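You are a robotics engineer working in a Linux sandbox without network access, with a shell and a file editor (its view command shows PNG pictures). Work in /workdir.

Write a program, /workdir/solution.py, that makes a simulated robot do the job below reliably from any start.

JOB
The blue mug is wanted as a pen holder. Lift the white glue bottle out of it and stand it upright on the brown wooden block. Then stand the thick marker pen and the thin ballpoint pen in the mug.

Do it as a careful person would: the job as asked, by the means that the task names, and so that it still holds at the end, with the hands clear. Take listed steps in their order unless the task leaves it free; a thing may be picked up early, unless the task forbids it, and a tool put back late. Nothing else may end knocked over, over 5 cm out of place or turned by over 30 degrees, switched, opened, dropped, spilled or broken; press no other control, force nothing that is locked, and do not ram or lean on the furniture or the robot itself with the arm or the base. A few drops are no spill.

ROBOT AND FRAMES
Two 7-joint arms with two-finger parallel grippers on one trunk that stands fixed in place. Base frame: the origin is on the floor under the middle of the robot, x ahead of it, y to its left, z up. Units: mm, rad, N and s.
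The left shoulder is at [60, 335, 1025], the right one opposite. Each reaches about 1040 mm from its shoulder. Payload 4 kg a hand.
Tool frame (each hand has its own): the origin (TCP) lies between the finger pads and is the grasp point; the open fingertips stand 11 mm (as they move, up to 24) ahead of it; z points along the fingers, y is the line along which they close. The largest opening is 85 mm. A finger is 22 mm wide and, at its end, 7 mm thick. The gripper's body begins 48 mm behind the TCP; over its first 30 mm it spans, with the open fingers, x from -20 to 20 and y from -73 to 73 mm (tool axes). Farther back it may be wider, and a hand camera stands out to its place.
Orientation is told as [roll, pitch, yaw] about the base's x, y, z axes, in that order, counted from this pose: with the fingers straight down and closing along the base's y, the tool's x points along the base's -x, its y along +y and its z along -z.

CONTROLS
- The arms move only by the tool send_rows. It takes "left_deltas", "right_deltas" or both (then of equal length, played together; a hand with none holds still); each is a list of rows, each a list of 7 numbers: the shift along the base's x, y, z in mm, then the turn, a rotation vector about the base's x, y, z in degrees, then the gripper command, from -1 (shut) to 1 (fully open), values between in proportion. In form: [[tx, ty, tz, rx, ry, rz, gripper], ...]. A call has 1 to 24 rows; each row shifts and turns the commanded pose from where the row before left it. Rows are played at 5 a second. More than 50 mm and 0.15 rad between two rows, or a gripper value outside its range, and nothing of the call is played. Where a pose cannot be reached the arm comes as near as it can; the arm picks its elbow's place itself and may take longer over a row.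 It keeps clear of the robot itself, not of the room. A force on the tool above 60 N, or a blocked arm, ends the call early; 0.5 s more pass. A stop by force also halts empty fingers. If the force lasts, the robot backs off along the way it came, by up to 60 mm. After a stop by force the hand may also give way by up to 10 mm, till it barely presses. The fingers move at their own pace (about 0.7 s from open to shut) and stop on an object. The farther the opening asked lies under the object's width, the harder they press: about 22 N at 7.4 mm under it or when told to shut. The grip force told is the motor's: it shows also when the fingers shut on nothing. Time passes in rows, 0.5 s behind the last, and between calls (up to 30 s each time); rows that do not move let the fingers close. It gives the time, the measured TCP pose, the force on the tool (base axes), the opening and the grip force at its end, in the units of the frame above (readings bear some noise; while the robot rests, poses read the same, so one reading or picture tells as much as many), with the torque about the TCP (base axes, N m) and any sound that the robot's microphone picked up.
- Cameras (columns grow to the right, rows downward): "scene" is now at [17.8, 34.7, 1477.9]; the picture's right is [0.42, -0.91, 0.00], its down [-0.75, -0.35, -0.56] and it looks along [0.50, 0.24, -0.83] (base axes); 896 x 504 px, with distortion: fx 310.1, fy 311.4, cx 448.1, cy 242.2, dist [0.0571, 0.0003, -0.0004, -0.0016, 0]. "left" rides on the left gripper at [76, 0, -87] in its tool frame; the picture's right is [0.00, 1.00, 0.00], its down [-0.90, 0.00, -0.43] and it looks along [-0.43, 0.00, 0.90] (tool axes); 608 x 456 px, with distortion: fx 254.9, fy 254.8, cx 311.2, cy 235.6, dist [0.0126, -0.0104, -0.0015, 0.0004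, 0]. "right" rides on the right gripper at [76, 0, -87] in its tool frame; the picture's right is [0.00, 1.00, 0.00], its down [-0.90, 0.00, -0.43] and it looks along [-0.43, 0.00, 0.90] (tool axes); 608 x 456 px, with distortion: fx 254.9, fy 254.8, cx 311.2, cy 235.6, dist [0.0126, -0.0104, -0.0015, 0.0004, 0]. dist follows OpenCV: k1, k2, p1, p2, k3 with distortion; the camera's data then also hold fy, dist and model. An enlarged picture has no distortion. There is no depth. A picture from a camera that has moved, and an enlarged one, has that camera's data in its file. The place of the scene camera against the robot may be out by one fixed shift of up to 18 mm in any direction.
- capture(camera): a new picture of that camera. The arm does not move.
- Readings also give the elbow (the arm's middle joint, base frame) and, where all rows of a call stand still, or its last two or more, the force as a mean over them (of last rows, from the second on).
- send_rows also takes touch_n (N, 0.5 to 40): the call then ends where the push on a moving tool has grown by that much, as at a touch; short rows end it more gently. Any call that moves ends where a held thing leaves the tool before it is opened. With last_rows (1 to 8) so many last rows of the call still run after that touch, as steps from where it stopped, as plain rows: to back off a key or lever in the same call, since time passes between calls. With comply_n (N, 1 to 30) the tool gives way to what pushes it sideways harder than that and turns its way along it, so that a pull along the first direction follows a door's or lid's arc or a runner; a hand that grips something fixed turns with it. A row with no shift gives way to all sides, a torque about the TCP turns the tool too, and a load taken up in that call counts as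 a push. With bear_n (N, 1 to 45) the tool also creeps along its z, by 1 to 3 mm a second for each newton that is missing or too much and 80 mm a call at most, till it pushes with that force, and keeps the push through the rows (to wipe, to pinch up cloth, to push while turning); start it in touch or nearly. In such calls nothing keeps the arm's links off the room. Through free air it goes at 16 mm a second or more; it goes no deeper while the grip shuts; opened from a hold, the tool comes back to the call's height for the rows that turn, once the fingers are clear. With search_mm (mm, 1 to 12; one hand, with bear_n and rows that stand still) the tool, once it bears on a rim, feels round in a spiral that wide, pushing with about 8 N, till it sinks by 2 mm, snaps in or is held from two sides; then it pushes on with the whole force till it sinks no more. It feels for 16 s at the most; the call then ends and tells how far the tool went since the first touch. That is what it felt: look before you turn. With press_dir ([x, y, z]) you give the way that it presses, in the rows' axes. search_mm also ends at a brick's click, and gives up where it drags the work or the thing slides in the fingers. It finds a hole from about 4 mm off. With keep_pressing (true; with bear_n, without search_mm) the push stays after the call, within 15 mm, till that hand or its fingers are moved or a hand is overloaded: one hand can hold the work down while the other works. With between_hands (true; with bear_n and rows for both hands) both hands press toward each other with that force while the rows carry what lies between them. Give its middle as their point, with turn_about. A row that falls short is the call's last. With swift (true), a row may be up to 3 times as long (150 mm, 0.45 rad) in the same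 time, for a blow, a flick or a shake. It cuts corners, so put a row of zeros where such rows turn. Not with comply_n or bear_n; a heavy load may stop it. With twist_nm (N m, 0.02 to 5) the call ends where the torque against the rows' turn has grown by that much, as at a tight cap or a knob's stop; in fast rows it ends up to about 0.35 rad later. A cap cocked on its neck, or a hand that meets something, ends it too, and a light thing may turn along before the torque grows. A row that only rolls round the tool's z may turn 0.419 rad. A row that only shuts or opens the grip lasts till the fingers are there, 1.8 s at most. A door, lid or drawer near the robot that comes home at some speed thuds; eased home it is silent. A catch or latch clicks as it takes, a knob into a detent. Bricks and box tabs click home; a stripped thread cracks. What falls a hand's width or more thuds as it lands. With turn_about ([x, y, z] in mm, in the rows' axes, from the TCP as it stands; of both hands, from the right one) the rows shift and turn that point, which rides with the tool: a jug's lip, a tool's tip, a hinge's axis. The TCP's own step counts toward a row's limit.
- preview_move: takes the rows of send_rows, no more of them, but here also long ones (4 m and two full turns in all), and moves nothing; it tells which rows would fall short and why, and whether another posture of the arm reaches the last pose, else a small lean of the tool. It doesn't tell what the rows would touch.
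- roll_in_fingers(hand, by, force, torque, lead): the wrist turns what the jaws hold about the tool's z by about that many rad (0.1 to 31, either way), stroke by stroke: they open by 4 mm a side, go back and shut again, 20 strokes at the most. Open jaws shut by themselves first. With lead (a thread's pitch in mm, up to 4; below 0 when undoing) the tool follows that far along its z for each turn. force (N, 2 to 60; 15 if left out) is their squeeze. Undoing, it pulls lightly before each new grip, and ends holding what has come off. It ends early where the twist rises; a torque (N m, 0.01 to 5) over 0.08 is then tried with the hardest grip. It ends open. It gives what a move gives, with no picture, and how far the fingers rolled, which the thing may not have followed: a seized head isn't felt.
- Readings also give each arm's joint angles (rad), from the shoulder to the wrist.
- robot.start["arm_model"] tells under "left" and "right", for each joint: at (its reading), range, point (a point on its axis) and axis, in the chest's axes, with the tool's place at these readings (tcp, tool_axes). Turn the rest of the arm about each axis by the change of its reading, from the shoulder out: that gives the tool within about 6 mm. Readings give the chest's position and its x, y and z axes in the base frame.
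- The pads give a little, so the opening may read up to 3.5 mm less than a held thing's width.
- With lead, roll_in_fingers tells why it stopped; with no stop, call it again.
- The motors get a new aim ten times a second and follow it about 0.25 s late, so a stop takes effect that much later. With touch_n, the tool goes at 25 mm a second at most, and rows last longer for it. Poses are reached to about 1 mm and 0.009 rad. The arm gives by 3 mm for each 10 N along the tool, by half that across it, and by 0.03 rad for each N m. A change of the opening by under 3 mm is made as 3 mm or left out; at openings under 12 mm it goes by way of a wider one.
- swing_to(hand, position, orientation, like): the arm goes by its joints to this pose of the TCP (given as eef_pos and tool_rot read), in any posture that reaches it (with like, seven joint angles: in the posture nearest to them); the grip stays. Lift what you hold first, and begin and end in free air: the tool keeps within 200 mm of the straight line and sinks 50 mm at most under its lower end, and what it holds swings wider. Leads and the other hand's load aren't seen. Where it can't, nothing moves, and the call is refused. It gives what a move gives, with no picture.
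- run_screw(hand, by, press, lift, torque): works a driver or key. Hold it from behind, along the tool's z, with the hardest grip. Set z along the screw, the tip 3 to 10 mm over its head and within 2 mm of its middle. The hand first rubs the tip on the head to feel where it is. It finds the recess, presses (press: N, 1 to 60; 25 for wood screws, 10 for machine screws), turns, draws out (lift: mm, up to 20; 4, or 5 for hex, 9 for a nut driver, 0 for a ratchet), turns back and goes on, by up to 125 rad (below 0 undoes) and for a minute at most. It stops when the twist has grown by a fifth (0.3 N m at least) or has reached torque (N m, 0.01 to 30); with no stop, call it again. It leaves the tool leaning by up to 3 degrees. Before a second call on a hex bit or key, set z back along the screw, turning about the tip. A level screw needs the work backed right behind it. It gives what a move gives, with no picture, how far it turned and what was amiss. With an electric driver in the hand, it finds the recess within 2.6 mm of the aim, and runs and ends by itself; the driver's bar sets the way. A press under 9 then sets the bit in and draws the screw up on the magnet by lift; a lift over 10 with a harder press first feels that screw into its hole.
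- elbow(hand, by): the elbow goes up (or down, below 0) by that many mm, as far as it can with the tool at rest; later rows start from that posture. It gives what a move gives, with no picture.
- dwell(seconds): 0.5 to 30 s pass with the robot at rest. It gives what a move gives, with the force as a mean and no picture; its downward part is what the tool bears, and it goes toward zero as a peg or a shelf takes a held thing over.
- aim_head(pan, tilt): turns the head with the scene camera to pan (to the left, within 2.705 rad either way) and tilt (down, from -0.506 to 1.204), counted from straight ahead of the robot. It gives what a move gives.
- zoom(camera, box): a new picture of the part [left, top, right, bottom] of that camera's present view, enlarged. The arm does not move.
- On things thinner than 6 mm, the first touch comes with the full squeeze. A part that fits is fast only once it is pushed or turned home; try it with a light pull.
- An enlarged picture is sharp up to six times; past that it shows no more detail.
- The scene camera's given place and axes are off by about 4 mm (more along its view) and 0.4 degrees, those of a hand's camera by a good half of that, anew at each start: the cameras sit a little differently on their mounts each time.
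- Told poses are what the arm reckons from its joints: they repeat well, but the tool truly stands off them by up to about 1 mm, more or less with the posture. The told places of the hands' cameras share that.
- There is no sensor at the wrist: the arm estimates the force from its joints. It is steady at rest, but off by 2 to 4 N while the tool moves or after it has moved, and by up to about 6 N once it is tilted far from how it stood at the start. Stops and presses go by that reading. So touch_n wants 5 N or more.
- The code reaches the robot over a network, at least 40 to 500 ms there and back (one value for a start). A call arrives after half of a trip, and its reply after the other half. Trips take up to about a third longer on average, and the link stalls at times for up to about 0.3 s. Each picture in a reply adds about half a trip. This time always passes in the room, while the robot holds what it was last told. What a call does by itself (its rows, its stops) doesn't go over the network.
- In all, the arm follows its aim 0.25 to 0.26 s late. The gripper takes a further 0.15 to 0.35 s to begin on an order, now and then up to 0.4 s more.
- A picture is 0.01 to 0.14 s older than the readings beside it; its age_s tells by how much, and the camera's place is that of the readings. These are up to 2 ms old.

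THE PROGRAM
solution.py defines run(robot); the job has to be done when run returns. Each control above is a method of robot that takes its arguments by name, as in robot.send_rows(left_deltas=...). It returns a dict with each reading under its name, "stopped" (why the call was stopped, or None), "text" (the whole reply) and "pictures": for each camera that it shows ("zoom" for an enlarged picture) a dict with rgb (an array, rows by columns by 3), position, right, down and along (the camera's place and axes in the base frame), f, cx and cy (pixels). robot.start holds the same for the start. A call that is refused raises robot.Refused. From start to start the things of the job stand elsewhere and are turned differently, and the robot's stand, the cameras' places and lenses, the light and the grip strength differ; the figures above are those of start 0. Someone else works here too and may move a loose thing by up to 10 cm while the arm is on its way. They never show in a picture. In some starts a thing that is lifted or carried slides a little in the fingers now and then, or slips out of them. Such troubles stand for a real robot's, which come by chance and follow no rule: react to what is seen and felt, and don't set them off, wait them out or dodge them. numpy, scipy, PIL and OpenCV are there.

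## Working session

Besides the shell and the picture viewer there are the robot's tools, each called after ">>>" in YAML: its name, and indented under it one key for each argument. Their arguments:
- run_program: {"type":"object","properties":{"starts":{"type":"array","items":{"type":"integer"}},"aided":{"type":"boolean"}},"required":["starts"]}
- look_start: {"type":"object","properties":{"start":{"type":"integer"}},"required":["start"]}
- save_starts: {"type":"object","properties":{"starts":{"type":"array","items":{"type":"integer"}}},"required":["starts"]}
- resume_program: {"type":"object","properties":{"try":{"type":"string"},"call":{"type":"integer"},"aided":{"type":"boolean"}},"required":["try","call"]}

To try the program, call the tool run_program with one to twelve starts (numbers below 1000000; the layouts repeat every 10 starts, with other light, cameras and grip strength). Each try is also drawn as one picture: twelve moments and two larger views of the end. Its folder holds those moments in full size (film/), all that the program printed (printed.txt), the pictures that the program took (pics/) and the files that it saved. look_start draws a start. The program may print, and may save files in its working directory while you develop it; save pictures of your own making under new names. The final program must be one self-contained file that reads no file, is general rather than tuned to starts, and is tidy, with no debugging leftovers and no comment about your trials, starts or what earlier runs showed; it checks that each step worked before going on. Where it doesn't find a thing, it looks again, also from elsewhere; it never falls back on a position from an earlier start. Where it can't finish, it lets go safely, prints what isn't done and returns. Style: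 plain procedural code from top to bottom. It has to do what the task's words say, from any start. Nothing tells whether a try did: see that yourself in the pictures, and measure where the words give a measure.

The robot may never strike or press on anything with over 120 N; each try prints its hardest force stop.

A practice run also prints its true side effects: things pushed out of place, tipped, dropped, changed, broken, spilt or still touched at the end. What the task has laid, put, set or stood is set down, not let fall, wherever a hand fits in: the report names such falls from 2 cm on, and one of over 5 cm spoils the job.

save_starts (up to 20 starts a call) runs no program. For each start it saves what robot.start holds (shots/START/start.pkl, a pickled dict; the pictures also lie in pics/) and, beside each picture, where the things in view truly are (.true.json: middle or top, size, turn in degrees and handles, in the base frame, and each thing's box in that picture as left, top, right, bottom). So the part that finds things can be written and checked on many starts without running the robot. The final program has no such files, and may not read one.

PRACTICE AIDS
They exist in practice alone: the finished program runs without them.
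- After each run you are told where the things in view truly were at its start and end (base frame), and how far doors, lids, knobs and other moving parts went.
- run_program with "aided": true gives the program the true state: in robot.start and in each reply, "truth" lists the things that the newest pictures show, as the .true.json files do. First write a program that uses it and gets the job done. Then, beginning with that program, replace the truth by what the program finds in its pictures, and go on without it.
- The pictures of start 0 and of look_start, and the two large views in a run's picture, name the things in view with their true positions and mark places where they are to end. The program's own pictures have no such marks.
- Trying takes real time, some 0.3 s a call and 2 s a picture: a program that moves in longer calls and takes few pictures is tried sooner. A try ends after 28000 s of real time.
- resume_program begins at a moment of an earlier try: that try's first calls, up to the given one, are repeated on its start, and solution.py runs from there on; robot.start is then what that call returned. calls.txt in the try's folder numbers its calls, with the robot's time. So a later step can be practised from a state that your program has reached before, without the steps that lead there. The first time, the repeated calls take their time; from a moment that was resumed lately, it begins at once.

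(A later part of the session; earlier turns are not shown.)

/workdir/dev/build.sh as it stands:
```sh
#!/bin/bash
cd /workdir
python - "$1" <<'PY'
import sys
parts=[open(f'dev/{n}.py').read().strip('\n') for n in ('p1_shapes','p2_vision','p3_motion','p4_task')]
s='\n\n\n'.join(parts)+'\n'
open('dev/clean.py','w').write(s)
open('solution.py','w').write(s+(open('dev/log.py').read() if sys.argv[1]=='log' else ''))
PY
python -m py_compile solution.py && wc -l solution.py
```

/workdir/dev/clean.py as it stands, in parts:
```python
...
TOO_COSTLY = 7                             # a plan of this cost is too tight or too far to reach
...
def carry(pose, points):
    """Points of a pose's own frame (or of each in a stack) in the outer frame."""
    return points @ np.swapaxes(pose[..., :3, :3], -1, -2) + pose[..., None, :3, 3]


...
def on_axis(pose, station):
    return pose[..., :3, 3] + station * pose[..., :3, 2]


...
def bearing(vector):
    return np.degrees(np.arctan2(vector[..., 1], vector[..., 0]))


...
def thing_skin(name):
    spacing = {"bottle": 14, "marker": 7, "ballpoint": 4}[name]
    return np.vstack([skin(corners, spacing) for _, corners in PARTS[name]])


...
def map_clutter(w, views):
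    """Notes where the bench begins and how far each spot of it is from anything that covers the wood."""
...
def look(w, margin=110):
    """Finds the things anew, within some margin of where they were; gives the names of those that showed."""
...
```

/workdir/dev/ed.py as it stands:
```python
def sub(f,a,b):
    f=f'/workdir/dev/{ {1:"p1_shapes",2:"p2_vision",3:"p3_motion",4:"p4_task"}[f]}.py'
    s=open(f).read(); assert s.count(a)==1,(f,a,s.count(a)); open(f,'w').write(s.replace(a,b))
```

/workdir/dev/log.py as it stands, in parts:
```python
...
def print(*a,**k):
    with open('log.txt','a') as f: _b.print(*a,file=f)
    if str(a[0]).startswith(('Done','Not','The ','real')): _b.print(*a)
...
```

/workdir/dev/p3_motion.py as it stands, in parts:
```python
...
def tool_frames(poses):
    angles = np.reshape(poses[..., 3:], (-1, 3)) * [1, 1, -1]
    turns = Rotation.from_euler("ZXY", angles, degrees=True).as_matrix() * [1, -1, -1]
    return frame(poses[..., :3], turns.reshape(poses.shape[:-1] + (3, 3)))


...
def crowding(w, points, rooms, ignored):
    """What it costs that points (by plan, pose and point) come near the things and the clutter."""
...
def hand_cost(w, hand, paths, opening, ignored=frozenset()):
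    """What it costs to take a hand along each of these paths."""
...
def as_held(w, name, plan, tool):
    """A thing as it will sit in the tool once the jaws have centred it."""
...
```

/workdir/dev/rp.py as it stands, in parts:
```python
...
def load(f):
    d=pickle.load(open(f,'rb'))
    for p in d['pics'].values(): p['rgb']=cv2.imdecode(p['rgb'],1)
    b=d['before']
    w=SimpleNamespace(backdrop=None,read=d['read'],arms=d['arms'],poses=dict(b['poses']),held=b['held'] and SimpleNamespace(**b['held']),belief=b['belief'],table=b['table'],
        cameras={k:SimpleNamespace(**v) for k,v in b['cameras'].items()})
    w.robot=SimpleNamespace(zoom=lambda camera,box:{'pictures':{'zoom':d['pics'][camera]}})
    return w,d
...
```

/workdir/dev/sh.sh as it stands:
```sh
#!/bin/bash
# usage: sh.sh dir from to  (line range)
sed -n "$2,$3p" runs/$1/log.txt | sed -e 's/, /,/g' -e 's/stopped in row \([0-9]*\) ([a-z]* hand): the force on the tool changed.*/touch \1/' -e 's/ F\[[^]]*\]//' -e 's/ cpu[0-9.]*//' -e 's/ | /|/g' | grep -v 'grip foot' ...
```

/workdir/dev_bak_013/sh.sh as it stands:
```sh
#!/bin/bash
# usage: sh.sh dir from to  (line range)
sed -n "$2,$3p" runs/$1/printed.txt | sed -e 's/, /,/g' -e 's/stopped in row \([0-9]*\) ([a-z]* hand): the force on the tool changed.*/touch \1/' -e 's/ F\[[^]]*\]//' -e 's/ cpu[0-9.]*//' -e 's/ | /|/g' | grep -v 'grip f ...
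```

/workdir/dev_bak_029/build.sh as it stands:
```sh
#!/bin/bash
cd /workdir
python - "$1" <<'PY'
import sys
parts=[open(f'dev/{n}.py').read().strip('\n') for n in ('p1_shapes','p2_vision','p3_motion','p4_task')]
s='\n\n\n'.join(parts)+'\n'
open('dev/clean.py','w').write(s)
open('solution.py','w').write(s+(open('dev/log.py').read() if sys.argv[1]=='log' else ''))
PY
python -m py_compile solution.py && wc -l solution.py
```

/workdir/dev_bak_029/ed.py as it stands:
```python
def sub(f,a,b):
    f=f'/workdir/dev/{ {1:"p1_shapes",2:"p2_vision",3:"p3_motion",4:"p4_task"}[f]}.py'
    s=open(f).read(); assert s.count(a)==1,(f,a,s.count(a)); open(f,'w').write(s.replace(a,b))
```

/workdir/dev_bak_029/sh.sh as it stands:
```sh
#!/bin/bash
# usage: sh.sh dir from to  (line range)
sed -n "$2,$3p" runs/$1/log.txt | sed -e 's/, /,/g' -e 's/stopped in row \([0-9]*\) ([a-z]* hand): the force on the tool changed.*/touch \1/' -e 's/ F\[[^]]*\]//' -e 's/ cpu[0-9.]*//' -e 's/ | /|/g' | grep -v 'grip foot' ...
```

```bash
cd /workdir; cp -r dev dev_bak_036; python - <<'E'
import sys; sys.path.insert(0,'dev')
from ed import sub
sub(3,'''def grips(w, name, previous):
''','''def swing_cost(w, name, plan):
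    """What it costs that closing jaws swing a thing into line with them, and so nearer to others."""
    tool = tool_frames(plan.goal)
    ends = np.stack([w.poses[name], tool @ as_held(w, name, plan, tool).grip])
    swing = np.linspace(*carry(ends, thing_skin(name)), 4)[None]
    return (crowding(w, swing, 0, {name}) - crowding(w, swing[:, :1], 0, {name}))[0]


def grips(w, name, previous):
''')
sub(3,'''        plan.risk = hand_cost(w, plan.hand, np.vstack([plan.goal, path])[None], plan.opening)[0]
''','''        plan.risk = hand_cost(w, plan.hand, np.vstack([plan.goal, path])[None], plan.opening)[0]
        if plan.lying and plan.risk < TOO_COSTLY:
            plan.risk += swing_cost(w, name, plan)
''')
E
bash dev/build.sh log
cat > dev/pt10.py <<'E'
exec(open('dev/rp.py').read())
import itertools as it
for run,a,b in (('036_start131',14,17),('036_start381',21,23),('036_start381',17,19)):
    w,d=load(f'runs/{run}/look{a:02d}.pkl'); w.missed=[]; look(w); map_clutter(w,w.views); cl,fr=w.clutter,w.front
    w,d=load(f'runs/{run}/look{b:02d}.pkl'); w.missed=[]; w.poses=d['after']; w.clutter,w.front=cl,fr
    w.read=pickle.load(open(f'runs/{run}/look{a:02d}.pkl','rb'))['read']
    t=time.process_time()
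    print(run,b,on_axis(w.poses['ballpoint'],59),bearing(w.poses['ballpoint'][:3,2]))
    for p in it.islice(grips(w,'ballpoint',None),5): print(f'  {p.cost:.1f} {p.risk:.1f} swing{swing_cost(w,"ballpoint",p):.1f}',p.key,p.goal,round(time.process_time()-t,1))
E
python dev/pt10.py; for r in 036_start132 036_start133; do echo $r; grep -n "mug m" runs/$r/log.txt | grep -o "^[0-9]*:LOOK[0-9]* tb[0-9.]* cpu[0-9.]*  | mug[^|]*" | head -30; done
```

```text
1361 solution.py
036_start131 17 [770.4 -72.2 769.4] -87.13521102434596
  8.0 6.1 swing0.2 ('right', 1, 36, -15, 20) [ 771.9 -128.3  791.9 -102.1    0.   -36. ] 20.0
  8.1 6.3 swing0.2 ('right', 1, 30, -15, 20) [ 772.4 -125.7  792.3 -102.1    0.   -30. ] 21.8
  9.0 6.2 swing0.2 ('right', 1, 42, -15, 20) [ 771.3 -131.   791.2 -102.1    0.   -42. ] 24.0
  11.0 6.6 swing0.2 ('right', 1, 20, -15, 20) [ 773.4 -121.1  792.3 -102.1    0.   -20. ] 26.0
  16.4 2.9 swing0.0 ('left', 1, -45, 30, 20) [ 767.9 -115.4  790.7  -57.1    0.    45. ] 28.4
036_start381 23 [769.5 -42.5 770.2] -74.96563422446718
  6.9 5.6 swing0.0 ('left', -1, 30, 0, 20) [755.6   9.2 793.1 105.    0.  -30. ] 2.0
  7.0 5.7 swing0.0 ('left', -1, 30, 0, 12) [755.6   9.2 793.1 105.    0.  -30. ] 3.3
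  10.9 6.6 swing0.0 ('left', -1, 20, 0, 20) [756.8   4.7 793.2 105.    0.  -20. ] 4.7
  6.9 5.6 swing0.0 ('left', -1, 30, 0, 20) [755.6   9.2 793.1 105.    0.  -30. ] 21.9
  7.0 5.7 swing0.0 ('left', -1, 30, 0, 12) [755.6   9.2 793.1 105.    0.  -30. ] 23.8
036_start381 19 [770.1   5.5 770.4] -89.71352110243465
  8.1 6.3 swing0.0 ('right', 1, 30, -15, 20) [ 769.7  -48.   793.3 -104.7    0.   -30. ] 2.2
  8.2 6.4 swing0.0 ('right', 1, 36, -15, 20) [ 769.   -50.6  792.9 -104.7    0.   -36. ] 3.9
  9.1 6.7 swing0.0 ('right', 1, 36, -30, 20) [ 767.8  -50.1  792.9 -119.7    0.   -36. ] 5.4
  9.7 6.9 swing0.0 ('right', 1, 42, -15, 20) [ 768.4  -53.2  792.2 -104.7    0.   -42. ] 6.7
  10.1 6.7 swing0.0 ('right', 1, 42, -30, 20) [ 766.4  -52.4  792.2 -119.7    0.   -42. ] 8.4
036_start132
4:LOOK1 tb768.2 cpu5.9  | mug m0.92 s2.2 
8:LOOK2 tb770.1 cpu2.1  | mug m0.85 s1.9 
15:LOOK3 tb770.1 cpu1.9  | mug m0.89 s1.8 
20:LOOK4 tb770.1 cpu2.1  | mug m0.84 s1.9 
24:LOOK5 tb770.1 cpu1.8  | mug m0.87 s1.9 
30:LOOK6 tb770.1 cpu2.2  | mug m0.89 s1.8 
37:LOOK7 tb769.2 cpu2.2  | mug m0.89 s1.9 
41:LOOK8 tb767.3 cpu2.3  | mug m0.91 s1.1 
44:LOOK9 tb767.2 cpu1.2  | mug m0.91 s1.0 
52:LOOK10 tb765.6 cpu1.4  | mug m0.91 s1.0 
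58:LOOK11 tb765.7 cpu1.4  | mug m0.89 s1.4 
64:LOOK12 tb765.7 cpu1.3  | mug m0.92 s1.3 
71:LOOK13 tb765.7 cpu2.2  | mug m0.90 s2.1 
76:LOOK14 tb765.8 cpu2.6  | mug m0.82 s1.7 
82:LOOK16 tb765.9 cpu2.8  | mug m0.93 s1.4 
85:LOOK17 tb765.8 cpu2.3  | mug m0.89 s2.0 
93:LOOK18 tb765.9 cpu1.9  | mug m0.89 s1.7 
99:LOOK19 tb765.9 cpu2.8  | mug m0.91 s1.3 
103:LOOK20 tb765.9 cpu2.2  | mug m0.91 s1.3 
109:LOOK21 tb765.9 cpu2.5  | mug m0.91 s1.0 
116:LOOK22 tb765.9 cpu3.3  | mug m0.91 s2.1 
036_start133
4:LOOK1 tb764.9 cpu6.2  | mug m0.92 s2.2 
8:LOOK2 tb765.8 cpu2.2  | mug m0.90 s1.8 
23:LOOK3 tb765.2 cpu1.2  | mug m0.91 s2.3 
27:LOOK4 tb765.3 cpu2.3  | mug m0.90 s1.8 
34:LOOK5 tb765.3 cpu2.2  | mug m0.90 s1.9 
39:LOOK6 tb765.3 cpu1.9  | mug m0.90 s1.3 
45:LOOK7 tb765.3 cpu2.7  | mug m0.91 s1.2 
52:LOOK8 tb765.1 cpu1.4  | mug m0.90 s2.5 
57:LOOK9 tb764.8 cpu2.0  | mug m0.90 s2.1 
60:LOOK10 tb764.7 cpu1.8  | mug m0.89 s1.5 
68:LOOK11 tb765.7 cpu1.1  | mug m0.88 s1.2 
75:LOOK12 tb765.7 cpu1.9  | mug m0.87 s1.6 
82:LOOK13 tb765.7 cpu1.7  | mug m0.89 s1.5 
89:LOOK14 tb765.7 cpu2.3  | mug m0.90 s2.5 
94:LOOK15 tb765.9 cpu2.2  | mug m0.90 s1.6 
97:LOOK16 tb765.8 cpu3.6  | mug m0.91 s0.4 
100:LOOK17 tb765.9 cpu3.0  | mug m0.88 s2.0 
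103:LOOK18 tb765.9 cpu2.8  | mug m0.96 s1.4 
111:LOOK19 tb765.8 cpu2.9  | mug m0.96 s1.4 
117:LOOK20 tb765.8 cpu2.1  | mug m0.90 s1.6 
121:LOOK21 tb765.8 cpu2.0  | mug m0.89 s1.5 
128:LOOK22 tb765.8 cpu2.4  | mug m0.91 s1.1 
135:LOOK23 tb765.8 cpu2.8  | mug m0.91 s2.3 
136:LOOK24 tb765.8 cpu2.4  | mug m0.89 s2.5 
```

>>> run_program:
  starts: [131,381,141,151,140,142,143,144,145,146,147,148]

```text
start 131: the program ran to its end; ended at 263 s after 129 calls; force stops 0; side effects: none; picture: runs/037_start131/film.png
truly, at the start (base frame, mm): glue bottle middle [820.0, 120.0, 859.0], turned -90.0 degrees; burnishing block middle [866.0, -79.0, 776.0], turned -21.0 degrees; marker pen middle [677.0, 226.0, 774.0], turned -153.0 degrees; mug middle [820.0, 102.0, 812.0], turned -90.0 degrees; ballpoint pen middle [720.0, -40.0, 769.0], turned -90.0 degrees
truly, at the end (base frame, mm): glue bottle middle [868.0, -79.0, 874.0], turned -145.0 degrees; burnishing block middle [866.0, -79.0, 776.0], turned -21.0 degrees; marker pen middle [840.0, 114.0, 839.0], turned -4.0 degrees; mug middle [820.0, 102.0, 812.0], turned -90.0 degrees; ballpoint pen middle [819.0, 110.0, 822.0], turned 155.0 degrees; scrubbing brush middle [757.0, -210.0, 802.0], turned 0.0 degrees
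truly, parts that move: desk lamp switch slides from 0 (shut) to 2 (open) mm: -0 at the start, -0 to -0 on the way, -0 at the end
Done: the glue bottle stands on the block, and both pens stand in the mug.
real 398 cpu 62

start 381: the program ran to its end; ended at 231 s after 127 calls; force stops 0; side effects: none; picture: runs/037_start381/film.png
truly, at the start (base frame, mm): glue bottle middle [820.0, 120.0, 859.0], turned -90.0 degrees; burnishing block middle [866.0, -79.0, 776.0], turned -21.0 degrees; marker pen middle [677.0, 226.0, 774.0], turned -153.0 degrees; mug middle [820.0, 102.0, 812.0], turned -90.0 degrees; ballpoint pen middle [720.0, -40.0, 769.0], turned -90.0 degrees
truly, at the end (base frame, mm): glue bottle middle [868.0, -77.0, 874.0], turned -59.0 degrees; burnishing block middle [866.0, -79.0, 776.0], turned -21.0 degrees; marker pen middle [839.0, 120.0, 839.0], turned -1.0 degrees; mug middle [820.0, 102.0, 812.0], turned -90.0 degrees; ballpoint pen middle [835.0, 102.0, 829.0], turned -166.0 degrees; scrubbing brush middle [757.0, -210.0, 802.0], turned 0.0 degrees
Done: the glue bottle stands on the block, and both pens stand in the mug.
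real 353 cpu 57

start 141: the program ran to its end; ended at 490 s after 241 calls; force stops 0; side effects: none; picture: runs/037_start141/film.png
truly, at the start (base frame, mm): glue bottle middle [820.0, 120.0, 859.0], turned -90.0 degrees; burnishing block middle [866.0, -79.0, 776.0], turned -21.0 degrees; marker pen middle [677.0, 226.0, 774.0], turned -153.0 degrees; mug middle [820.0, 102.0, 812.0], turned -90.0 degrees; ballpoint pen middle [720.0, -40.0, 769.0], turned -90.0 degrees
truly, at the end (base frame, mm): glue bottle middle [867.0, -79.0, 874.0], turned -57.0 degrees; burnishing block middle [866.0, -79.0, 776.0], turned -21.0 degrees; marker pen middle [839.0, 118.0, 839.0], turned -6.0 degrees; mug middle [820.0, 102.0, 812.0], turned -90.0 degrees; ballpoint pen middle [832.0, 132.0, 827.0], turned -176.0 degrees; scrubbing brush middle [757.0, -210.0, 802.0], turned 0.0 degrees
truly, parts that move: desk lamp switch slides from 0 (shut) to 2 (open) mm: -0 at the start, -0 to -0 on the way, -0 at the end
The bottle has slid down and hangs by its nozzle.
The bottle is not held well enough to be carried.
The marker has left the fingers.
The ballpoint has left the fingers.
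Done: the glue bottle stands on the block, and both pens stand in the mug.
real 542 cpu 100

start 151: the program ran to its end; ended at 222 s after 127 calls; force stops 0; side effects: none; picture: runs/037_start151/film.png
truly, at the start (base frame, mm): glue bottle middle [820.0, 120.0, 859.0], turned -90.0 degrees; burnishing block middle [866.0, -79.0, 776.0], turned -21.0 degrees; marker pen middle [677.0, 226.0, 774.0], turned -153.0 degrees; mug middle [820.0, 102.0, 812.0], turned -90.0 degrees; ballpoint pen middle [720.0, -40.0, 769.0], turned -90.0 degrees
truly, at the end (base frame, mm): glue bottle middle [869.0, -80.0, 874.0], turned -56.0 degrees; burnishing block middle [866.0, -79.0, 776.0], turned -21.0 degrees; marker pen middle [839.0, 125.0, 839.0], turned 10.0 degrees; mug middle [820.0, 102.0, 812.0], turned -90.0 degrees; ballpoint pen middle [812.0, 103.0, 831.0], turned 30.0 degrees; scrubbing brush middle [757.0, -210.0, 802.0], turned 0.0 degrees
truly, parts that move: desk lamp switch slides from 0 (shut) to 2 (open) mm: -0 at the start, -0 to -0 on the way, -0 at the end
Done: the glue bottle stands on the block, and both pens stand in the mug.
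real 367 cpu 60

start 140: the program ran to its end; ended at 234 s after 127 calls; force stops 0; side effects: none; picture: runs/037_start140/film.png
truly, at the start (base frame, mm): glue bottle middle [770.0, 120.0, 859.0], turned -90.0 degrees; burnishing block middle [834.0, -59.0, 776.0], turned -85.0 degrees; marker pen middle [594.0, -38.0, 774.0], turned -115.0 degrees; mug middle [770.0, 102.0, 812.0], turned -90.0 degrees; ballpoint pen middle [670.0, -40.0, 769.0], turned -90.0 degrees
truly, at the end (base frame, mm): glue bottle middle [833.0, -59.0, 874.0], turned -98.0 degrees; burnishing block middle [834.0, -59.0, 776.0], turned -85.0 degrees; marker pen middle [786.0, 134.0, 839.0], turned -143.0 degrees; mug middle [770.0, 102.0, 812.0], turned -90.0 degrees; ballpoint pen middle [788.0, 117.0, 827.0], turned -151.0 degrees; scrubbing brush middle [707.0, -210.0, 802.0], turned 0.0 degrees
truly, parts that move: desk lamp switch slides from 0 (shut) to 2 (open) mm: -0 at the start, -0 to -0 on the way, -0 at the end
Done: the glue bottle stands on the block, and both pens stand in the mug.
real 380 cpu 62

start 142: the program ran to its end; ended at 309 s after 151 calls; force stops 0; side effects: none; picture: runs/037_start142/film.png
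truly, at the start (base frame, mm): glue bottle middle [820.0, 70.0, 859.0], turned -90.0 degrees; burnishing block middle [917.0, 100.0, 776.0], turned -85.0 degrees; marker pen middle [641.0, -152.0, 774.0], turned 123.0 degrees; mug middle [820.0, 52.0, 812.0], turned -90.0 degrees; ballpoint pen middle [720.0, -90.0, 769.0], turned -90.0 degrees
truly, at the end (base frame, mm): glue bottle middle [916.0, 100.0, 874.0], turned -100.0 degrees; burnishing block middle [917.0, 100.0, 776.0], turned -85.0 degrees; marker pen middle [822.0, 90.0, 839.0], turned 90.0 degrees; mug middle [820.0, 52.0, 812.0], turned -90.0 degrees; ballpoint pen middle [822.0, 68.0, 821.0], turned 172.0 degrees; scrubbing brush middle [757.0, -260.0, 802.0], turned 0.0 degrees
truly, parts that move: desk lamp switch slides from 0 (shut) to 2 (open) mm: -0 at the start, -0 to -0 on the way, -0 at the end
The bottle has slid down and hangs by its nozzle.
The bottle is not held well enough to be carried.
Done: the glue bottle stands on the block, and both pens stand in the mug.
real 424 cpu 67

start 143: the program ran to its end; ended at 262 s after 139 calls; force stops 0; side effects: none; picture: runs/037_start143/film.png
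truly, at the start (base frame, mm): glue bottle middle [720.0, 70.0, 859.0], turned -90.0 degrees; burnishing block middle [715.0, -96.0, 776.0], turned -92.0 degrees; marker pen middle [561.0, -74.0, 774.0], turned 60.0 degrees; mug middle [720.0, 52.0, 812.0], turned -90.0 degrees; ballpoint pen middle [620.0, -90.0, 769.0], turned -90.0 degrees; scrubbing brush middle [657.0, -260.0, 802.0], turned 0.0 degrees
truly, at the end (base frame, mm): glue bottle middle [715.0, -96.0, 874.0], turned -95.0 degrees; burnishing block middle [715.0, -96.0, 776.0], turned -92.0 degrees; marker pen middle [736.0, 83.0, 839.0], turned -130.0 degrees; mug middle [720.0, 52.0, 812.0], turned -90.0 degrees; ballpoint pen middle [709.0, 93.0, 830.0], turned -82.0 degrees; scrubbing brush middle [657.0, -260.0, 802.0], turned 0.0 degrees; belt blank middle [690.0, 456.0, 737.0], its own corners [[1100.0, 463.0, 770.0], [486.0, 473.0, 771.0], [466.0, 453.0, 489.0], [1010.0, 433.0, 773.0]], 100% lying open; belt blank middle [703.0, 433.0, 733.0], its own corners [[1125.0, 423.0, 761.0], [496.0, 471.0, 765.0], [486.0, 376.0, 491.0], [1036.0, 398.0, 769.0]], 100% lying open; belt blank middle [687.0, 447.0, 726.0], its own corners [[1102.0, 452.0, 761.0], [476.0, 438.0, 618.0], [482.0, 370.0, 459.0], [1015.0, 421.0, 772.0]], 100% lying open; belt blank middle [702.0, 460.0, 734.0], its own corners [[1127.0, 455.0, 762.0], [471.0, 423.0, 489.0], [470.0, 405.0, 494.0], [1035.0, 434.0, 770.0]], 100% lying open; belt blank middle [723.0, 438.0, 731.0], its own corners [[1180.0, 431.0, 761.0], [491.0, 474.0, 764.0], [484.0, 380.0, 473.0], [1119.0, 413.0, 766.0]], 100% lying open; belt blank middle [703.0, 432.0, 718.0], its own corners [[1143.0, 408.0, 761.0], [492.0, 462.0, 761.0], [488.0,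 434.0, 418.0], [1083.0, 389.0, 761.0]], 100% lying open; belt blank middle [692.0, 498.0, 717.0], its own corners [[1063.0, 488.0, 772.0], [424.0, 524.0, 695.0], [422.0, 495.0, 389.0], [1152.0, 460.0, 766.0]], 100% lying open; belt blank middle [670.0, 447.0, 692.0], its own corners [[1093.0, 437.0, 769.0], [452.0, 493.0, 588.0], [455.0, 462.0, 319.0], [761.0, 398.0, 766.0]], 100% lying open; belt blank middle [721.0, 471.0, 730.0], its own corners [[1180.0, 467.0, 761.0], [470.0, 444.0, 463.0], [470.0, 426.0, 466.0], [1029.0, 449.0, 770.0]], 100% lying open; belt blank middle [692.0, 483.0, 718.0], its own corners [[707.0, 506.0, 766.0], [465.0, 487.0, 540.0], [470.0, 456.0, 410.0], [1044.0, 459.0, 770.0]], 100% lying open
Done: the glue bottle stands on the block, and both pens stand in the mug.
real 394 cpu 67

start 144: the program ran to its end; ended at 256 s after 126 calls; force stops 0; side effects: none; picture: runs/037_start144/film.png
truly, at the start (base frame, mm): glue bottle middle [720.0, 20.0, 859.0], turned -90.0 degrees; burnishing block middle [748.0, -173.0, 776.0], turned 145.0 degrees; marker pen middle [566.0, 81.0, 774.0], turned 114.0 degrees; mug middle [720.0, 2.0, 812.0], turned -90.0 degrees; ballpoint pen middle [620.0, -140.0, 769.0], turned -90.0 degrees; scrubbing brush middle [657.0, -310.0, 802.0], turned 0.0 degrees
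truly, at the end (base frame, mm): glue bottle middle [749.0, -172.0, 874.0], turned -70.0 degrees; burnishing block middle [748.0, -173.0, 776.0], turned 145.0 degrees; marker pen middle [727.0, 39.0, 839.0], turned -120.0 degrees; mug middle [720.0, 2.0, 812.0], turned -90.0 degrees; ballpoint pen middle [730.0, -3.0, 830.0], turned 92.0 degrees; scrubbing brush middle [657.0, -310.0, 802.0], turned 0.0 degrees; belt blank middle [690.0, 406.0, 737.0], its own corners [[1100.0, 414.0, 770.0], [486.0, 424.0, 771.0], [466.0, 403.0, 489.0], [1010.0, 383.0, 773.0]], 100% lying open; belt blank middle [687.0, 397.0, 726.0], its own corners [[1102.0, 402.0, 761.0], [476.0, 388.0, 618.0], [482.0, 320.0, 459.0], [1015.0, 371.0, 772.0]], 100% lying open; belt blank middle [702.0, 410.0, 734.0], its own corners [[1127.0, 405.0, 762.0], [471.0, 373.0, 489.0], [470.0, 355.0, 494.0], [1035.0, 384.0, 770.0]], 100% lying open; belt blank middle [703.0, 383.0, 733.0], its own corners [[1125.0, 373.0, 761.0], [496.0, 421.0, 765.0], [486.0, 326.0, 491.0], [1036.0, 348.0, 769.0]], 100% lying open; belt blank middle [692.0, 448.0, 717.0], its own corners [[1063.0, 439.0, 772.0], [424.0, 474.0, 695.0], [422.0, 445.0, 389.0], [1152.0, 410.0, 766.0]], 100% lying open; belt blank middle [723.0, 389.0, 731.0], its own corners [[1180.0, 382.0, 761.0], [491.0, 424.0, 764.0], [484.0, 330.0, 473.0], [1119.0, 363.0, 766.0]], 100% lying open; belt blank middle [701.0, 457.0, 718.0], its own corners [[1164.0, 472.0, 768.0], [425.0, 475.0, 404.0], [425.0, 457.0, 403.0], [983.0, 432.0, 770.0]], 100% lying open; belt blank middle [692.0, 434.0, 718.0], its own corners [[707.0, 456.0, 766.0], [465.0, 437.0, 540.0], [470.0, 406.0, 410.0], [1044.0, 409.0, 770.0]], 100% lying open; belt blank middle [670.0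, 397.0, 692.0], its own corners [[1093.0, 387.0, 769.0], [452.0, 443.0, 588.0], [455.0, 412.0, 319.0], [761.0, 348.0, 766.0]], 100% lying open; belt blank middle [703.0, 382.0, 718.0], its own corners [[1143.0, 358.0, 761.0], [492.0, 412.0, 761.0], [488.0, 384.0, 418.0], [1083.0, 340.0, 761.0]], 100% lying open
Done: the glue bottle stands on the block, and both pens stand in the mug.
real 383 cpu 62

start 145: the program ran to its end; ended at 496 s after 299 calls; force stops 0; side effects: none; picture: runs/037_start145/film.png
truly, at the start (base frame, mm): glue bottle middle [820.0, 70.0, 859.0], turned -90.0 degrees; burnishing block middle [887.0, -125.0, 776.0], turned 177.0 degrees; marker pen middle [634.0, -50.0, 774.0], turned 72.0 degrees; mug middle [820.0, 52.0, 812.0], turned -90.0 degrees; ballpoint pen middle [720.0, -90.0, 769.0], turned -90.0 degrees
truly, at the end (base frame, mm): glue bottle middle [890.0, -124.0, 874.0], turned -131.0 degrees; burnishing block middle [887.0, -125.0, 776.0], turned 177.0 degrees; marker pen middle [840.0, 65.0, 839.0], turned -12.0 degrees; mug middle [821.0, 52.0, 812.0], turned -90.0 degrees; ballpoint pen middle [797.0, 68.0, 830.0], turned 33.0 degrees; scrubbing brush middle [757.0, -260.0, 802.0], turned 0.0 degrees
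truly, parts that move: desk lamp switch slides from 0 (shut) to 2 (open) mm: -0 at the start, -0 to -0 on the way, -0 at the end
The bottle has slid down and hangs by its nozzle.
The bottle is not held well enough to be carried.
The bottle has slid down and hangs by its nozzle.
The bottle is not held well enough to be carried.
The bottle has slid down and hangs by its nozzle.
The bottle is not held well enough to be carried.
The bottle is not held well enough to be carried.
The bottle has slid down and hangs by its nozzle.
The bottle is not held well enough to be carried.
The marker has left the fingers.
The marker has left the fingers.
Done: the glue bottle stands on the block, and both pens stand in the mug.
real 562 cpu 99

start 146: the program ran to its end; ended at 230 s after 129 calls; force stops 0; side effects: none; picture: runs/037_start146/film.png
truly, at the start (base frame, mm): glue bottle middle [770.0, 20.0, 859.0], turned -90.0 degrees; burnishing block middle [894.0, -84.0, 776.0], turned 98.0 degrees; marker pen middle [585.0, 33.0, 774.0], turned -83.0 degrees; mug middle [770.0, 2.0, 812.0], turned -90.0 degrees; ballpoint pen middle [670.0, -140.0, 769.0], turned -90.0 degrees; scrubbing brush middle [707.0, -310.0, 802.0], turned 0.0 degrees
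truly, at the end (base frame, mm): glue bottle middle [896.0, -83.0, 874.0], turned -96.0 degrees; burnishing block middle [894.0, -84.0, 776.0], turned 98.0 degrees; marker pen middle [791.0, 16.0, 840.0], turned 162.0 degrees; mug middle [770.0, 2.0, 812.0], turned -90.0 degrees; ballpoint pen middle [769.0, 17.0, 821.0], turned 127.0 degrees; scrubbing brush middle [707.0, -310.0, 802.0], turned 0.0 degrees; belt blank middle [740.0, 406.0, 737.0], its own corners [[1150.0, 414.0, 770.0], [536.0, 424.0, 771.0], [516.0, 403.0, 489.0], [1060.0, 383.0, 773.0]], 100% lying open; belt blank middle [737.0, 397.0, 726.0], its own corners [[1152.0, 402.0, 761.0], [526.0, 388.0, 618.0], [532.0, 320.0, 459.0], [1065.0, 371.0, 772.0]], 100% lying open
truly, parts that move: desk lamp switch slides from 0 (shut) to 2 (open) mm: -0 at the start, -0 to -0 on the way, -0 at the end; kitchen scale tare button slides from 0 (shut) to 2 (open) mm: -0 at the start, -0 to -0 on the way, -0 at the end
Done: the glue bottle stands on the block, and both pens stand in the mug.
real 362 cpu 63

start 147: the program ran to its end; ended at 270 s after 145 calls; force stops 0; side effects: none; picture: runs/037_start147/film.png
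truly, at the start (base frame, mm): glue bottle middle [770.0, 20.0, 859.0], turned -90.0 degrees; burnishing block middle [832.0, -177.0, 776.0], turned 155.0 degrees; marker pen middle [631.0, 42.0, 774.0], turned -123.0 degrees; mug middle [770.0, 2.0, 812.0], turned -90.0 degrees; ballpoint pen middle [670.0, -140.0, 769.0], turned -90.0 degrees
truly, at the end (base frame, mm): glue bottle middle [832.0, -175.0, 874.0], turned -136.0 degrees; burnishing block middle [832.0, -177.0, 776.0], turned 155.0 degrees; marker pen middle [790.0, 14.0, 839.0], turned -3.0 degrees; mug middle [770.0, 2.0, 812.0], turned -90.0 degrees; ballpoint pen middle [771.0, 29.0, 823.0], turned -173.0 degrees; scrubbing brush middle [707.0, -310.0, 802.0], turned 0.0 degrees; belt blank middle [740.0, 406.0, 737.0], its own corners [[1150.0, 414.0, 770.0], [536.0, 424.0, 771.0], [516.0, 403.0, 489.0], [1060.0, 383.0, 773.0]], 100% lying open; belt blank middle [737.0, 397.0, 726.0], its own corners [[1152.0, 402.0, 761.0], [526.0, 388.0, 618.0], [532.0, 320.0, 459.0], [1065.0, 371.0, 772.0]], 100% lying open
truly, parts that move: desk lamp switch slides from 0 (shut) to 2 (open) mm: -0 at the start, -0 to -0 on the way, -0 at the end
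The bottle has slid down and hangs by its nozzle.
The bottle is not held well enough to be carried.
Done: the glue bottle stands on the block, and both pens stand in the mug.
real 401 cpu 67

start 148: the program ran to its end; ended at 230 s after 133 calls; force stops 0; side effects: none; picture: runs/037_start148/film.png
truly, at the start (base frame, mm): glue bottle middle [820.0, 120.0, 859.0], turned -90.0 degrees; burnishing block middle [918.0, -76.0, 776.0], turned 91.0 degrees; marker pen middle [652.0, 195.0, 774.0], turned 74.0 degrees; mug middle [820.0, 102.0, 812.0], turned -90.0 degrees; ballpoint pen middle [720.0, -40.0, 769.0], turned -90.0 degrees
truly, at the end (base frame, mm): glue bottle middle [920.0, -75.0, 874.0], turned -92.0 degrees; burnishing block middle [918.0, -76.0, 776.0], turned 91.0 degrees; marker pen middle [840.0, 115.0, 839.0], turned 173.0 degrees; mug middle [820.0, 103.0, 812.0], turned -90.0 degrees; ballpoint pen middle [837.0, 132.0, 828.0], turned 161.0 degrees; scrubbing brush middle [757.0, -210.0, 802.0], turned 0.0 degrees
truly, parts that move: desk lamp switch slides from 0 (shut) to 2 (open) mm: -0 at the start, -0 to -0 on the way, -0 at the end
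Done: the glue bottle stands on the block, and both pens stand in the mug.
real 372 cpu 67
```

```bash
cd /workdir; bash dev/sh.sh 037_start145 1 150 | cut -c1-200; grep -n "gripper_force\|grip force" runs/037_start145/*.txt | head
```

```text
   t6 l n22 [479,341,1080,-50,0,55] w85.2 q[-0.8,0.2,-0.1,2.0,-1.0,1.2,2.1]  
   t11 r n22 [481,-339,1080,50,0,55] w85.2 q[-1.1,0.2,-0.5,2.0,-1.0,1.1,2.0]  
BENCH True 766.2145194131956
LOOK1 tb764.5 |mug m0.93 s2.2|bot m0.81 s1.8 @[818,70,859] y92 e90|blo m0.94 s2.0 @[888,-125,764] y-2 e90|mar m0.73 s2.8 @[632,-51,773] y71 e0|bal m0.72 s2.6 @[719,-90,769] y-90 e0
CLOSE_IN {'bottle'} None
  plan right cost1.09 goal[809,65,919,28,0,50] ('right',0,50) 
   t25 r n18 [808,66,990,28,0,50] w70.5 q[0.5,0.9,0.1,1.1,-0.2,0.3,0.1]  
LOOK2 tb763.3 |mug m0.93 s1.5|bot m0.78 s1.6|blo m0.95 s0.8|mar m0.72 s1.6|bal m0.68 s1.6
  plan right cost1.11 goal[811,65,917,28,0,50] ('right',0,50) 
   t29 r n1 [810,64,987,28,0,50] w70.5 q[0.5,0.9,0.1,1.1,-0.2,0.3,0.1]  
   t32 r n15 [811,65,930,28,0,50] w70.5 q[0.5,0.9,0.0,1.2,-0.2,0.2,0.2]  
   t36 r n13 [811,64,918,28,0,50] w70.5 q[0.5,0.9,0.0,1.2,-0.2,0.2,0.2]  
   t37 r n1 [811,64,918,28,0,50] w31.2 q[0.5,0.9,0.0,1.2,-0.2,0.2,0.2]  
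   t39 r n8 [811,65,966,28,0,50] w11.5 q[0.5,0.9,0.1,1.1,-0.2,0.3,0.1] STOP stopped in row 7 (right hand): the held thing left the tool; the commanded  
The bottle has slid down and hangs by its nozzle.
The bottle is not held well enough to be carried.
   t41 r n24 [812,65,959,28,0,50] w11.2 q[0.5,0.9,0.1,1.1,-0.2,0.3,0.1] STOP touch 8
   t42 r n1 [811,65,959,28,0,50] w36.0 q[0.5,0.9,0.1,1.1,-0.2,0.3,0.1]  
   t43 r n2 [812,64,966,28,0,50] w36.0 q[0.5,0.9,0.1,1.1,-0.2,0.3,0.1]  
   t48 r n19 [479,-339,1081,50,0,55] w36.0 q[-1.2,0.2,-0.7,2.0,-1.0,1.1,2.0]  
   t49 r n1 [479,-339,1080,50,0,55] w85.2 q[-1.2,0.2,-0.6,2.0,-1.0,1.1,2.0]  
   SWING elbow right [-1.2,0.2,-0.6,2.0,-1.0,1.1,2.0] None
LOOK3 tb762.8 |mug m0.92 s2.1|bot m0.78 s1.8|blo m0.94 s2.1|mar m0.71 s2.3|bal m0.64 s2.5
CLOSE_IN {'bottle'} None
  plan right cost1.11 goal[813,65,917,28,0,50] ('right',0,50) 
   t58 r n18 [813,63,988,28,0,50] w70.5 q[0.5,0.9,0.0,1.1,-0.1,0.3,0.1]  
LOOK4 tb762.8 |mug m0.93 s1.5|bot m0.78 s1.6|blo m0.94 s0.8|mar m0.72 s1.6|bal m0.65 s1.6
  plan right cost1.11 goal[813,65,917,28,0,50] ('right',0,50) 
   t61 r n1 [812,65,987,28,0,50] w70.5 q[0.5,0.9,0.1,1.1,-0.1,0.3,0.1]  
   t65 r n15 [812,66,928,28,0,50] w70.5 q[0.5,0.9,0.0,1.1,-0.1,0.2,0.1]  
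   t68 r n12 [814,65,916,28,0,50] w70.5 q[0.5,0.9,0.0,1.2,-0.1,0.2,0.1]  
   t70 r n1 [814,66,916,28,0,50] w32.0 q[0.5,0.9,0.0,1.2,-0.1,0.2,0.1]  
   t72 r n8 [813,65,965,28,0,50] w11.5 q[0.5,0.9,0.0,1.1,-0.1,0.3,0.1] STOP stopped in row 7 (right hand): the held thing left the tool; the commanded  
The bottle has slid down and hangs by its nozzle.
The bottle is not held well enough to be carried.
   t74 r n24 [813,66,958,28,0,50] w11.5 q[0.5,0.9,0.0,1.1,-0.1,0.3,0.1] STOP touch 7
   t75 r n1 [813,66,958,28,0,50] w35.5 q[0.5,0.9,0.0,1.1,-0.1,0.3,0.1]  
   t76 r n2 [813,64,965,28,0,50] w35.5 q[0.5,0.9,0.0,1.1,-0.1,0.3,0.1]  
   t81 r n19 [480,-341,1080,50,0,55] w35.5 q[-1.2,0.2,-0.6,2.0,-1.0,1.1,2.0]  
   t83 r n1 [480,-341,1080,50,0,55] w85.2 q[-1.2,0.2,-0.6,2.0,-1.0,1.1,2.0]  
   SWING elbow right [-1.2,0.2,-0.6,2.0,-1.0,1.1,2.0] None
LOOK5 tb762.8 |mug m0.92 s2.1|bot m0.78 s1.8|blo m0.95 s2.1|mar m0.70 s2.3|bal m0.64 s2.5
CLOSE_IN {'bottle'} None
  plan right cost1.10 goal[811,65,917,28,0,50] ('right',0,50) 
   t91 r n18 [812,63,987,28,0,50] w70.5 q[0.5,0.9,0.1,1.1,-0.1,0.3,0.1]  
LOOK6 tb762.8 |mug m0.93 s1.5|bot m0.78 s1.6|blo m0.93 s0.8|mar m0.73 s1.6|bal m0.65 s1.6
  plan right cost1.10 goal[811,65,917,28,0,50] ('right',0,50) 
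   t94 r n1 [811,65,986,28,0,50] w70.5 q[0.5,0.9,0.1,1.1,-0.1,0.3,0.1]  
   t98 r n15 [812,65,930,28,0,50] w70.5 q[0.5,0.9,0.0,1.1,-0.1,0.2,0.1]  
   t102 r n14 [810,65,917,28,0,50] w70.5 q[0.5,0.9,0.0,1.2,-0.1,0.2,0.1]  
   t103 r n1 [811,65,918,28,0,50] w30.8 q[0.5,0.9,0.0,1.2,-0.1,0.2,0.1]  
   t105 r n8 [812,65,959,28,0,50] w14.5 q[0.5,0.9,0.1,1.1,-0.1,0.3,0.1] STOP stopped in row 6 (right hand): the held thing left the tool; the commanded  
The bottle has slid down and hangs by its nozzle.
The bottle is not held well enough to be carried.
   t107 r n24 [812,65,950,28,0,50] w14.5 q[0.5,0.9,0.1,1.1,-0.1,0.3,0.1] STOP touch 8
   t108 r n1 [812,65,951,28,0,50] w39.5 q[0.5,0.9,0.1,1.1,-0.1,0.3,0.1]  
   t109 r n2 [812,65,959,28,0,50] w39.5 q[0.5,0.9,0.1,1.1,-0.1,0.3,0.1]  
   t114 r n19 [480,-340,1080,50,0,55] w39.5 q[-1.1,0.2,-0.5,2.0,-1.0,1.1,2.0]  
   t116 r n1 [480,-340,1080,50,0,55] w85.2 q[-1.1,0.2,-0.5,2.0,-1.0,1.1,2.0]  
   SWING elbow right [-1.1,0.2,-0.5,2.0,-1.0,1.1,2.0] None
LOOK7 tb762.7 |mug m0.92 s2.1|bot m0.78 s1.8|blo m0.95 s2.1|mar m0.71 s2.3|bal m0.65 s2.5
CLOSE_IN {'bottle'} None
  plan right cost1.11 goal[813,64,917,28,0,50] ('right',0,50) 
   t124 r n18 [813,65,988,28,0,50] w70.5 q[0.5,0.9,0.1,1.1,-0.2,0.3,0.1]  
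LOOK8 tb762.6 |mug m0.94 s1.5|bot m0.80 s1.6|blo m0.93 s0.8|mar m0.72 s1.6|bal m0.66 s1.6
  plan right cost1.11 goal[813,64,917,28,0,50] ('right',0,50) 
   t127 r n1 [813,64,986,28,0,50] w70.5 q[0.5,0.9,0.1,1.1,-0.2,0.3,0.1]  
   t130 r n15 [813,64,930,28,0,50] w70.5 q[0.5,0.9,0.0,1.1,-0.2,0.2,0.2]  
   t134 r n13 [812,64,916,28,0,50] w70.5 q[0.5,0.9,0.1,1.2,-0.2,0.2,0.2]  
   t135 r n1 [812,64,916,27,0,50] w32.0 q[0.5,0.9,0.0,1.2,-0.2,0.2,0.2]  
   t137 r n8 [813,63,976,28,0,50] w28.8 q[0.5,0.9,0.1,1.1,-0.2,0.3,0.1]  
LOOK9 tb762.6 |mug m0.93 s1.4|bot held m0.70 s0.8 @[823,69,896] y-99 e90|blo m0.94 s1.0|mar m0.69 s1.7|bal m0.58 s1.8
The bottle is not held well enough to be carried.
   t145 r n24 [813,64,938,28,0,50] w28.8 q[0.5,0.9,0.1,1.1,-0.2,0.2,0.1] STOP touch 22
   t146 r n1 [813,64,939,28,0,50] w54.5 q[0.5,0.9,0.1,1.1,-0.2,0.2,0.1]  
   t148 r n7 [813,63,976,28,0,50] w54.5 q[0.5,0.9,0.1,1.1,-0.2,0.3,0.1]  
   t153 r n19 [481,-340,1080,50,0,55] w54.5 q[-1.2,0.2,-0.6,2.0,-1.0,1.1,2.0]  
   t154 r n1 [481,-340,1080,50,0,55] w85.2 q[-1.2,0.2,-0.6,2.0,-1.0,1.1,2.0]  
   SWING elbow right [-1.2,0.2,-0.6,2.0,-1.0,1.1,2.0] None
LOOK10 tb762.5 |mug m0.92 s2.1|bot m0.80 s1.8|blo m0.94 s2.1|mar m0.71 s2.3|bal m0.63 s2.5
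CLOSE_IN {'bottle'} None
  plan right cost1.12 goal[814,65,917,28,0,50] ('right',0,50) 
   t161 r n18 [814,64,988,28,0,50] w70.5 q[0.5,0.9,0.0,1.1,-0.1,0.4,0.1]  
LOOK11 tb762.5 |mug m0.93 s1.5|bot m0.79 s1.5|blo m0.94 s0.8|mar m0.71 s1.6|bal m0.67 s1.6
  plan right cost1.11 goal[813,65,917,28,0,50] ('right',0,50) 
   t164 r n1 [813,65,987,28,0,50] w70.5 q[0.5,0.9,0.1,1.1,-0.1,0.3,0.1]  
   t168 r n15 [813,65,928,28,0,50] w70.5 q[0.5,0.9,0.0,1.1,-0.1,0.2,0.1]  
   t171 r n12 [813,64,916,28,0,50] w70.5 q[0.5,0.9,0.0,1.2,-0.1,0.2,0.1]  
   t173 r n1 [813,64,917,28,0,50] w32.0 q[0.5,0.9,0.0,1.2,-0.1,0.2,0.1]  
   t175 r n8 [813,65,967,28,0,50] w16.5 q[0.5,0.9,0.0,1.1,-0.1,0.3,0.1] STOP stopped in row 7 (right hand): the held thing left the tool; the commanded  
The bottle has slid down and hangs by its nozzle.
The bottle is not held well enough to be carried.
   t177 r n24 [813,65,967,28,0,50] w8.5 q[0.5,0.9,0.0,1.1,-0.1,0.3,0.1] STOP touch 5
   t178 r n1 [813,65,967,28,0,50] w42.5 q[0.5,0.9,0.0,1.1,-0.1,0.3,0.1]  
   t179 r n1 [813,65,967,28,1,50] w42.5 q[0.5,0.9,0.0,1.1,-0.1,0.3,0.1]  
   t184 r n19 [479,-340,1081,50,0,55] w42.5 q[-1.2,0.2,-0.6,2.0,-1.0,1.1,2.0]  
   t185 r n1 [479,-340,1081,50,0,55] w85.2 q[-1.2,0.2,-0.6,2.0,-1.0,1.1,2.0]  
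   SWING elbow right [-1.2,0.2,-0.6,2.0,-1.0,1.1,2.0] None
LOOK12 tb762.4 |mug m0.92 s2.1|bot m0.80 s1.8|blo m0.94 s2.1|mar m0.71 s2.3|bal m0.65 s2.5
CLOSE_IN {'bottle'} None
  plan right cost1.10 goal[812,64,917,28,0,50] ('right',0,50) 
   t192 r n18 [812,66,989,28,0,50] w70.5 q[0.5,0.9,0.1,1.1,-0.2,0.3,0.1]  
LOOK13 tb762.4 |mug m0.93 s1.5|bot m0.80 s1.6|blo m0.93 s0.8|mar m0.73 s1.6|bal m0.65 s1.6
  plan right cost1.11 goal[812,65,916,28,0,50] ('right',0,50) 
   t196 r n1 [812,64,986,28,0,50] w70.5 q[0.5,0.9,0.1,1.1,-0.2,0.3,0.1]  
   t199 r n15 [812,65,929,28,0,50] w70.5 q[0.5,0.9,0.0,1.1,-0.2,0.2,0.1]  
   t202 r n13 [812,65,916,28,0,50] w70.5 q[0.5,0.9,0.0,1.2,-0.2,0.2,0.1]  
   t204 r n1 [812,65,917,28,0,50] w31.2 q[0.5,0.9,0.0,1.2,-0.2,0.2,0.1]  
   t206 r n8 [812,65,977,28,0,50] w29.5 q[0.5,0.9,0.1,1.1,-0.2,0.3,0.1]  
LOOK14 tb762.4 |mug m0.93 s1.4|bot held m0.64 s0.8 @[821,70,917] y-95 e90|blo m0.94 s1.1|mar m0.70 s1.7|bal m0.60 s1.9
CLOSE_IN {'block'} bottle
  plan right cost1.69 goal[879,-123,932,-15,0,50]  [-29.   0.   0.   0.   0.   0.]
   t214 r n22 [879,-123,957,-15,0,50] w29.2 q[0.7,1.1,0.8,0.9,-0.2,0.6,-0.7]  
LOOK15 tb762.4 |mug m0.92 s1.2|bot held m0.64 s0.7 @[890,-126,896] y-122 e90|blo m0.92 s0.7|mar m0.68 s1.7|bal m0.58 s1.7
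  plan right cost1.36 goal[880,-123,932,-15,0,50]  [-29.   0.   0.   0.   0.   0.]
   t218 r n2 [880,-123,968,-15,0,50] w29.2 q[0.7,1.1,0.8,0.9,-0.2,0.6,-0.6]  
   t219 r n6 [880,-122,943,-15,0,50] w29.2 q[0.7,1.1,0.8,0.9,-0.2,0.6,-0.7]  
   t223 r n24 [880,-122,936,-15,0,50] w29.2 q[0.7,1.1,0.8,1.0,-0.2,0.5,-0.7] STOP touch 15
LOOK16 tb762.4 |mug m0.92 s1.3|bot held m0.66 s0.7 @[891,-125,875] y-123 e90|blo m0.88 s0.6|mar m0.68 s1.7|bal m0.56 s1.6
   t226 r n1 [880,-122,936,-15,0,50] w55.5 q[0.7,1.1,0.8,1.0,-0.2,0.5,-0.7]  
   t229 r n10 [858,-117,986,-15,0,50] w55.5 q[0.8,1.0,0.8,1.0,-0.2,0.6,-0.7]  
   t233 r n16 [480,-340,1080,49,0,55] w55.5 q[-1.1,0.2,-0.5,2.0,-1.0,1.1,2.0]  
   t234 r n1 [480,-340,1080,50,0,55] w85.2 q[-1.1,0.2,-0.5,2.0,-1.0,1.1,2.0]  
   SWING elbow right [-1.1,0.2,-0.5,2.0,-1.0,1.1,2.0] None
LOOK17 tb762.4 |mug m0.91 s2.4|bot m0.75 s2.2|blo m0.92 s1.4|mar m0.70 s2.7|bal m0.61 s2.3
CLOSE_IN {'marker'} None
  plan right cost1.83 goal[615,-105,790,-109,0,-30] ('right',-1,30,0,20) 
   t245 r n24 [600,-131,902,-91,0,-20] w38.0 q[0.1,0.7,-0.1,1.4,-0.3,1.0,-1.6]  
   t246 r n3 [616,-104,902,-109,0,-30] w38.0 q[0.1,0.7,-0.2,1.5,-0.5,0.7,-1.7]  
LOOK18 tb763.8 |mug m0.86 s1.9|bot m0.71 s1.7|blo m0.94 s1.3|mar m0.69 s2.7|bal m0.56 s1.8
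  plan right cost1.82 goal[614,-105,791,-109,0,-30] ('right',-1,30,0,20) 
   t252 r n8 [613,-105,836,-109,0,-30] w38.0 q[0.0,0.8,-0.2,1.6,-0.6,0.6,-1.6]  
LOOK19 tb763.9 |mug m0.89 s1.2|bot m0.73 s1.4|blo m0.95 s1.9|mar m0.66 s2.3|bal m0.54 s1.9
  plan right cost1.82 goal[615,-104,791,-108,0,-30] ('right',-1,30,0,20) 
   t256 r n1 [614,-104,836,-108,0,-30] w38.0 q[0.0,0.8,-0.2,1.6,-0.6,0.6,-1.6]  
   t258 r n9 [616,-104,804,-108,0,-30] w38.0 q[0.0,0.8,-0.2,1.6,-0.6,0.5,-1.5]  
   t263 r n24 [617,-104,790,-109,0,-30] w38.0 q[-0.0,0.9,-0.3,1.6,-0.6,0.5,-1.5] STOP touch 19
   t264 r n2 [614,-103,793,-108,0,-30] w38.0 q[0.0,0.9,-0.2,1.6,-0.6,0.5,-1.5]  
   t265 r n1 [614,-103,793,-108,0,-30] w16.8 q[0.0,0.9,-0.2,1.6,-0.6,0.5,-1.5]  
   t266 r n4 [614,-103,817,-108,0,-30] w16.8 q[0.0,0.8,-0.2,1.6,-0.6,0.6,-1.6]  
LOOK20 tb764.9 |mug m0.91 s1.0|bot m0.75 s1.4|blo m0.95 s1.8|mar held m0.64 s1.6 @[632,-49,799] y72 e-0|bal m0.53 s1.9
CLOSE_IN {'mug'} marker
  plan right cost1.68 goal[822,79,897,22,-3,52]  [-6.6 -2.8  8.4  1.6  4.2 -1.6]
   t272 r n24 [665,-59,855,-88,-1,-11] w0.0 q[0.3,1.0,0.0,0.9,-0.2,1.2,-1.8] STOP stopped in row 9 (right hand): the held thing left the tool; the commanded  
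The marker has left the fingers.
```

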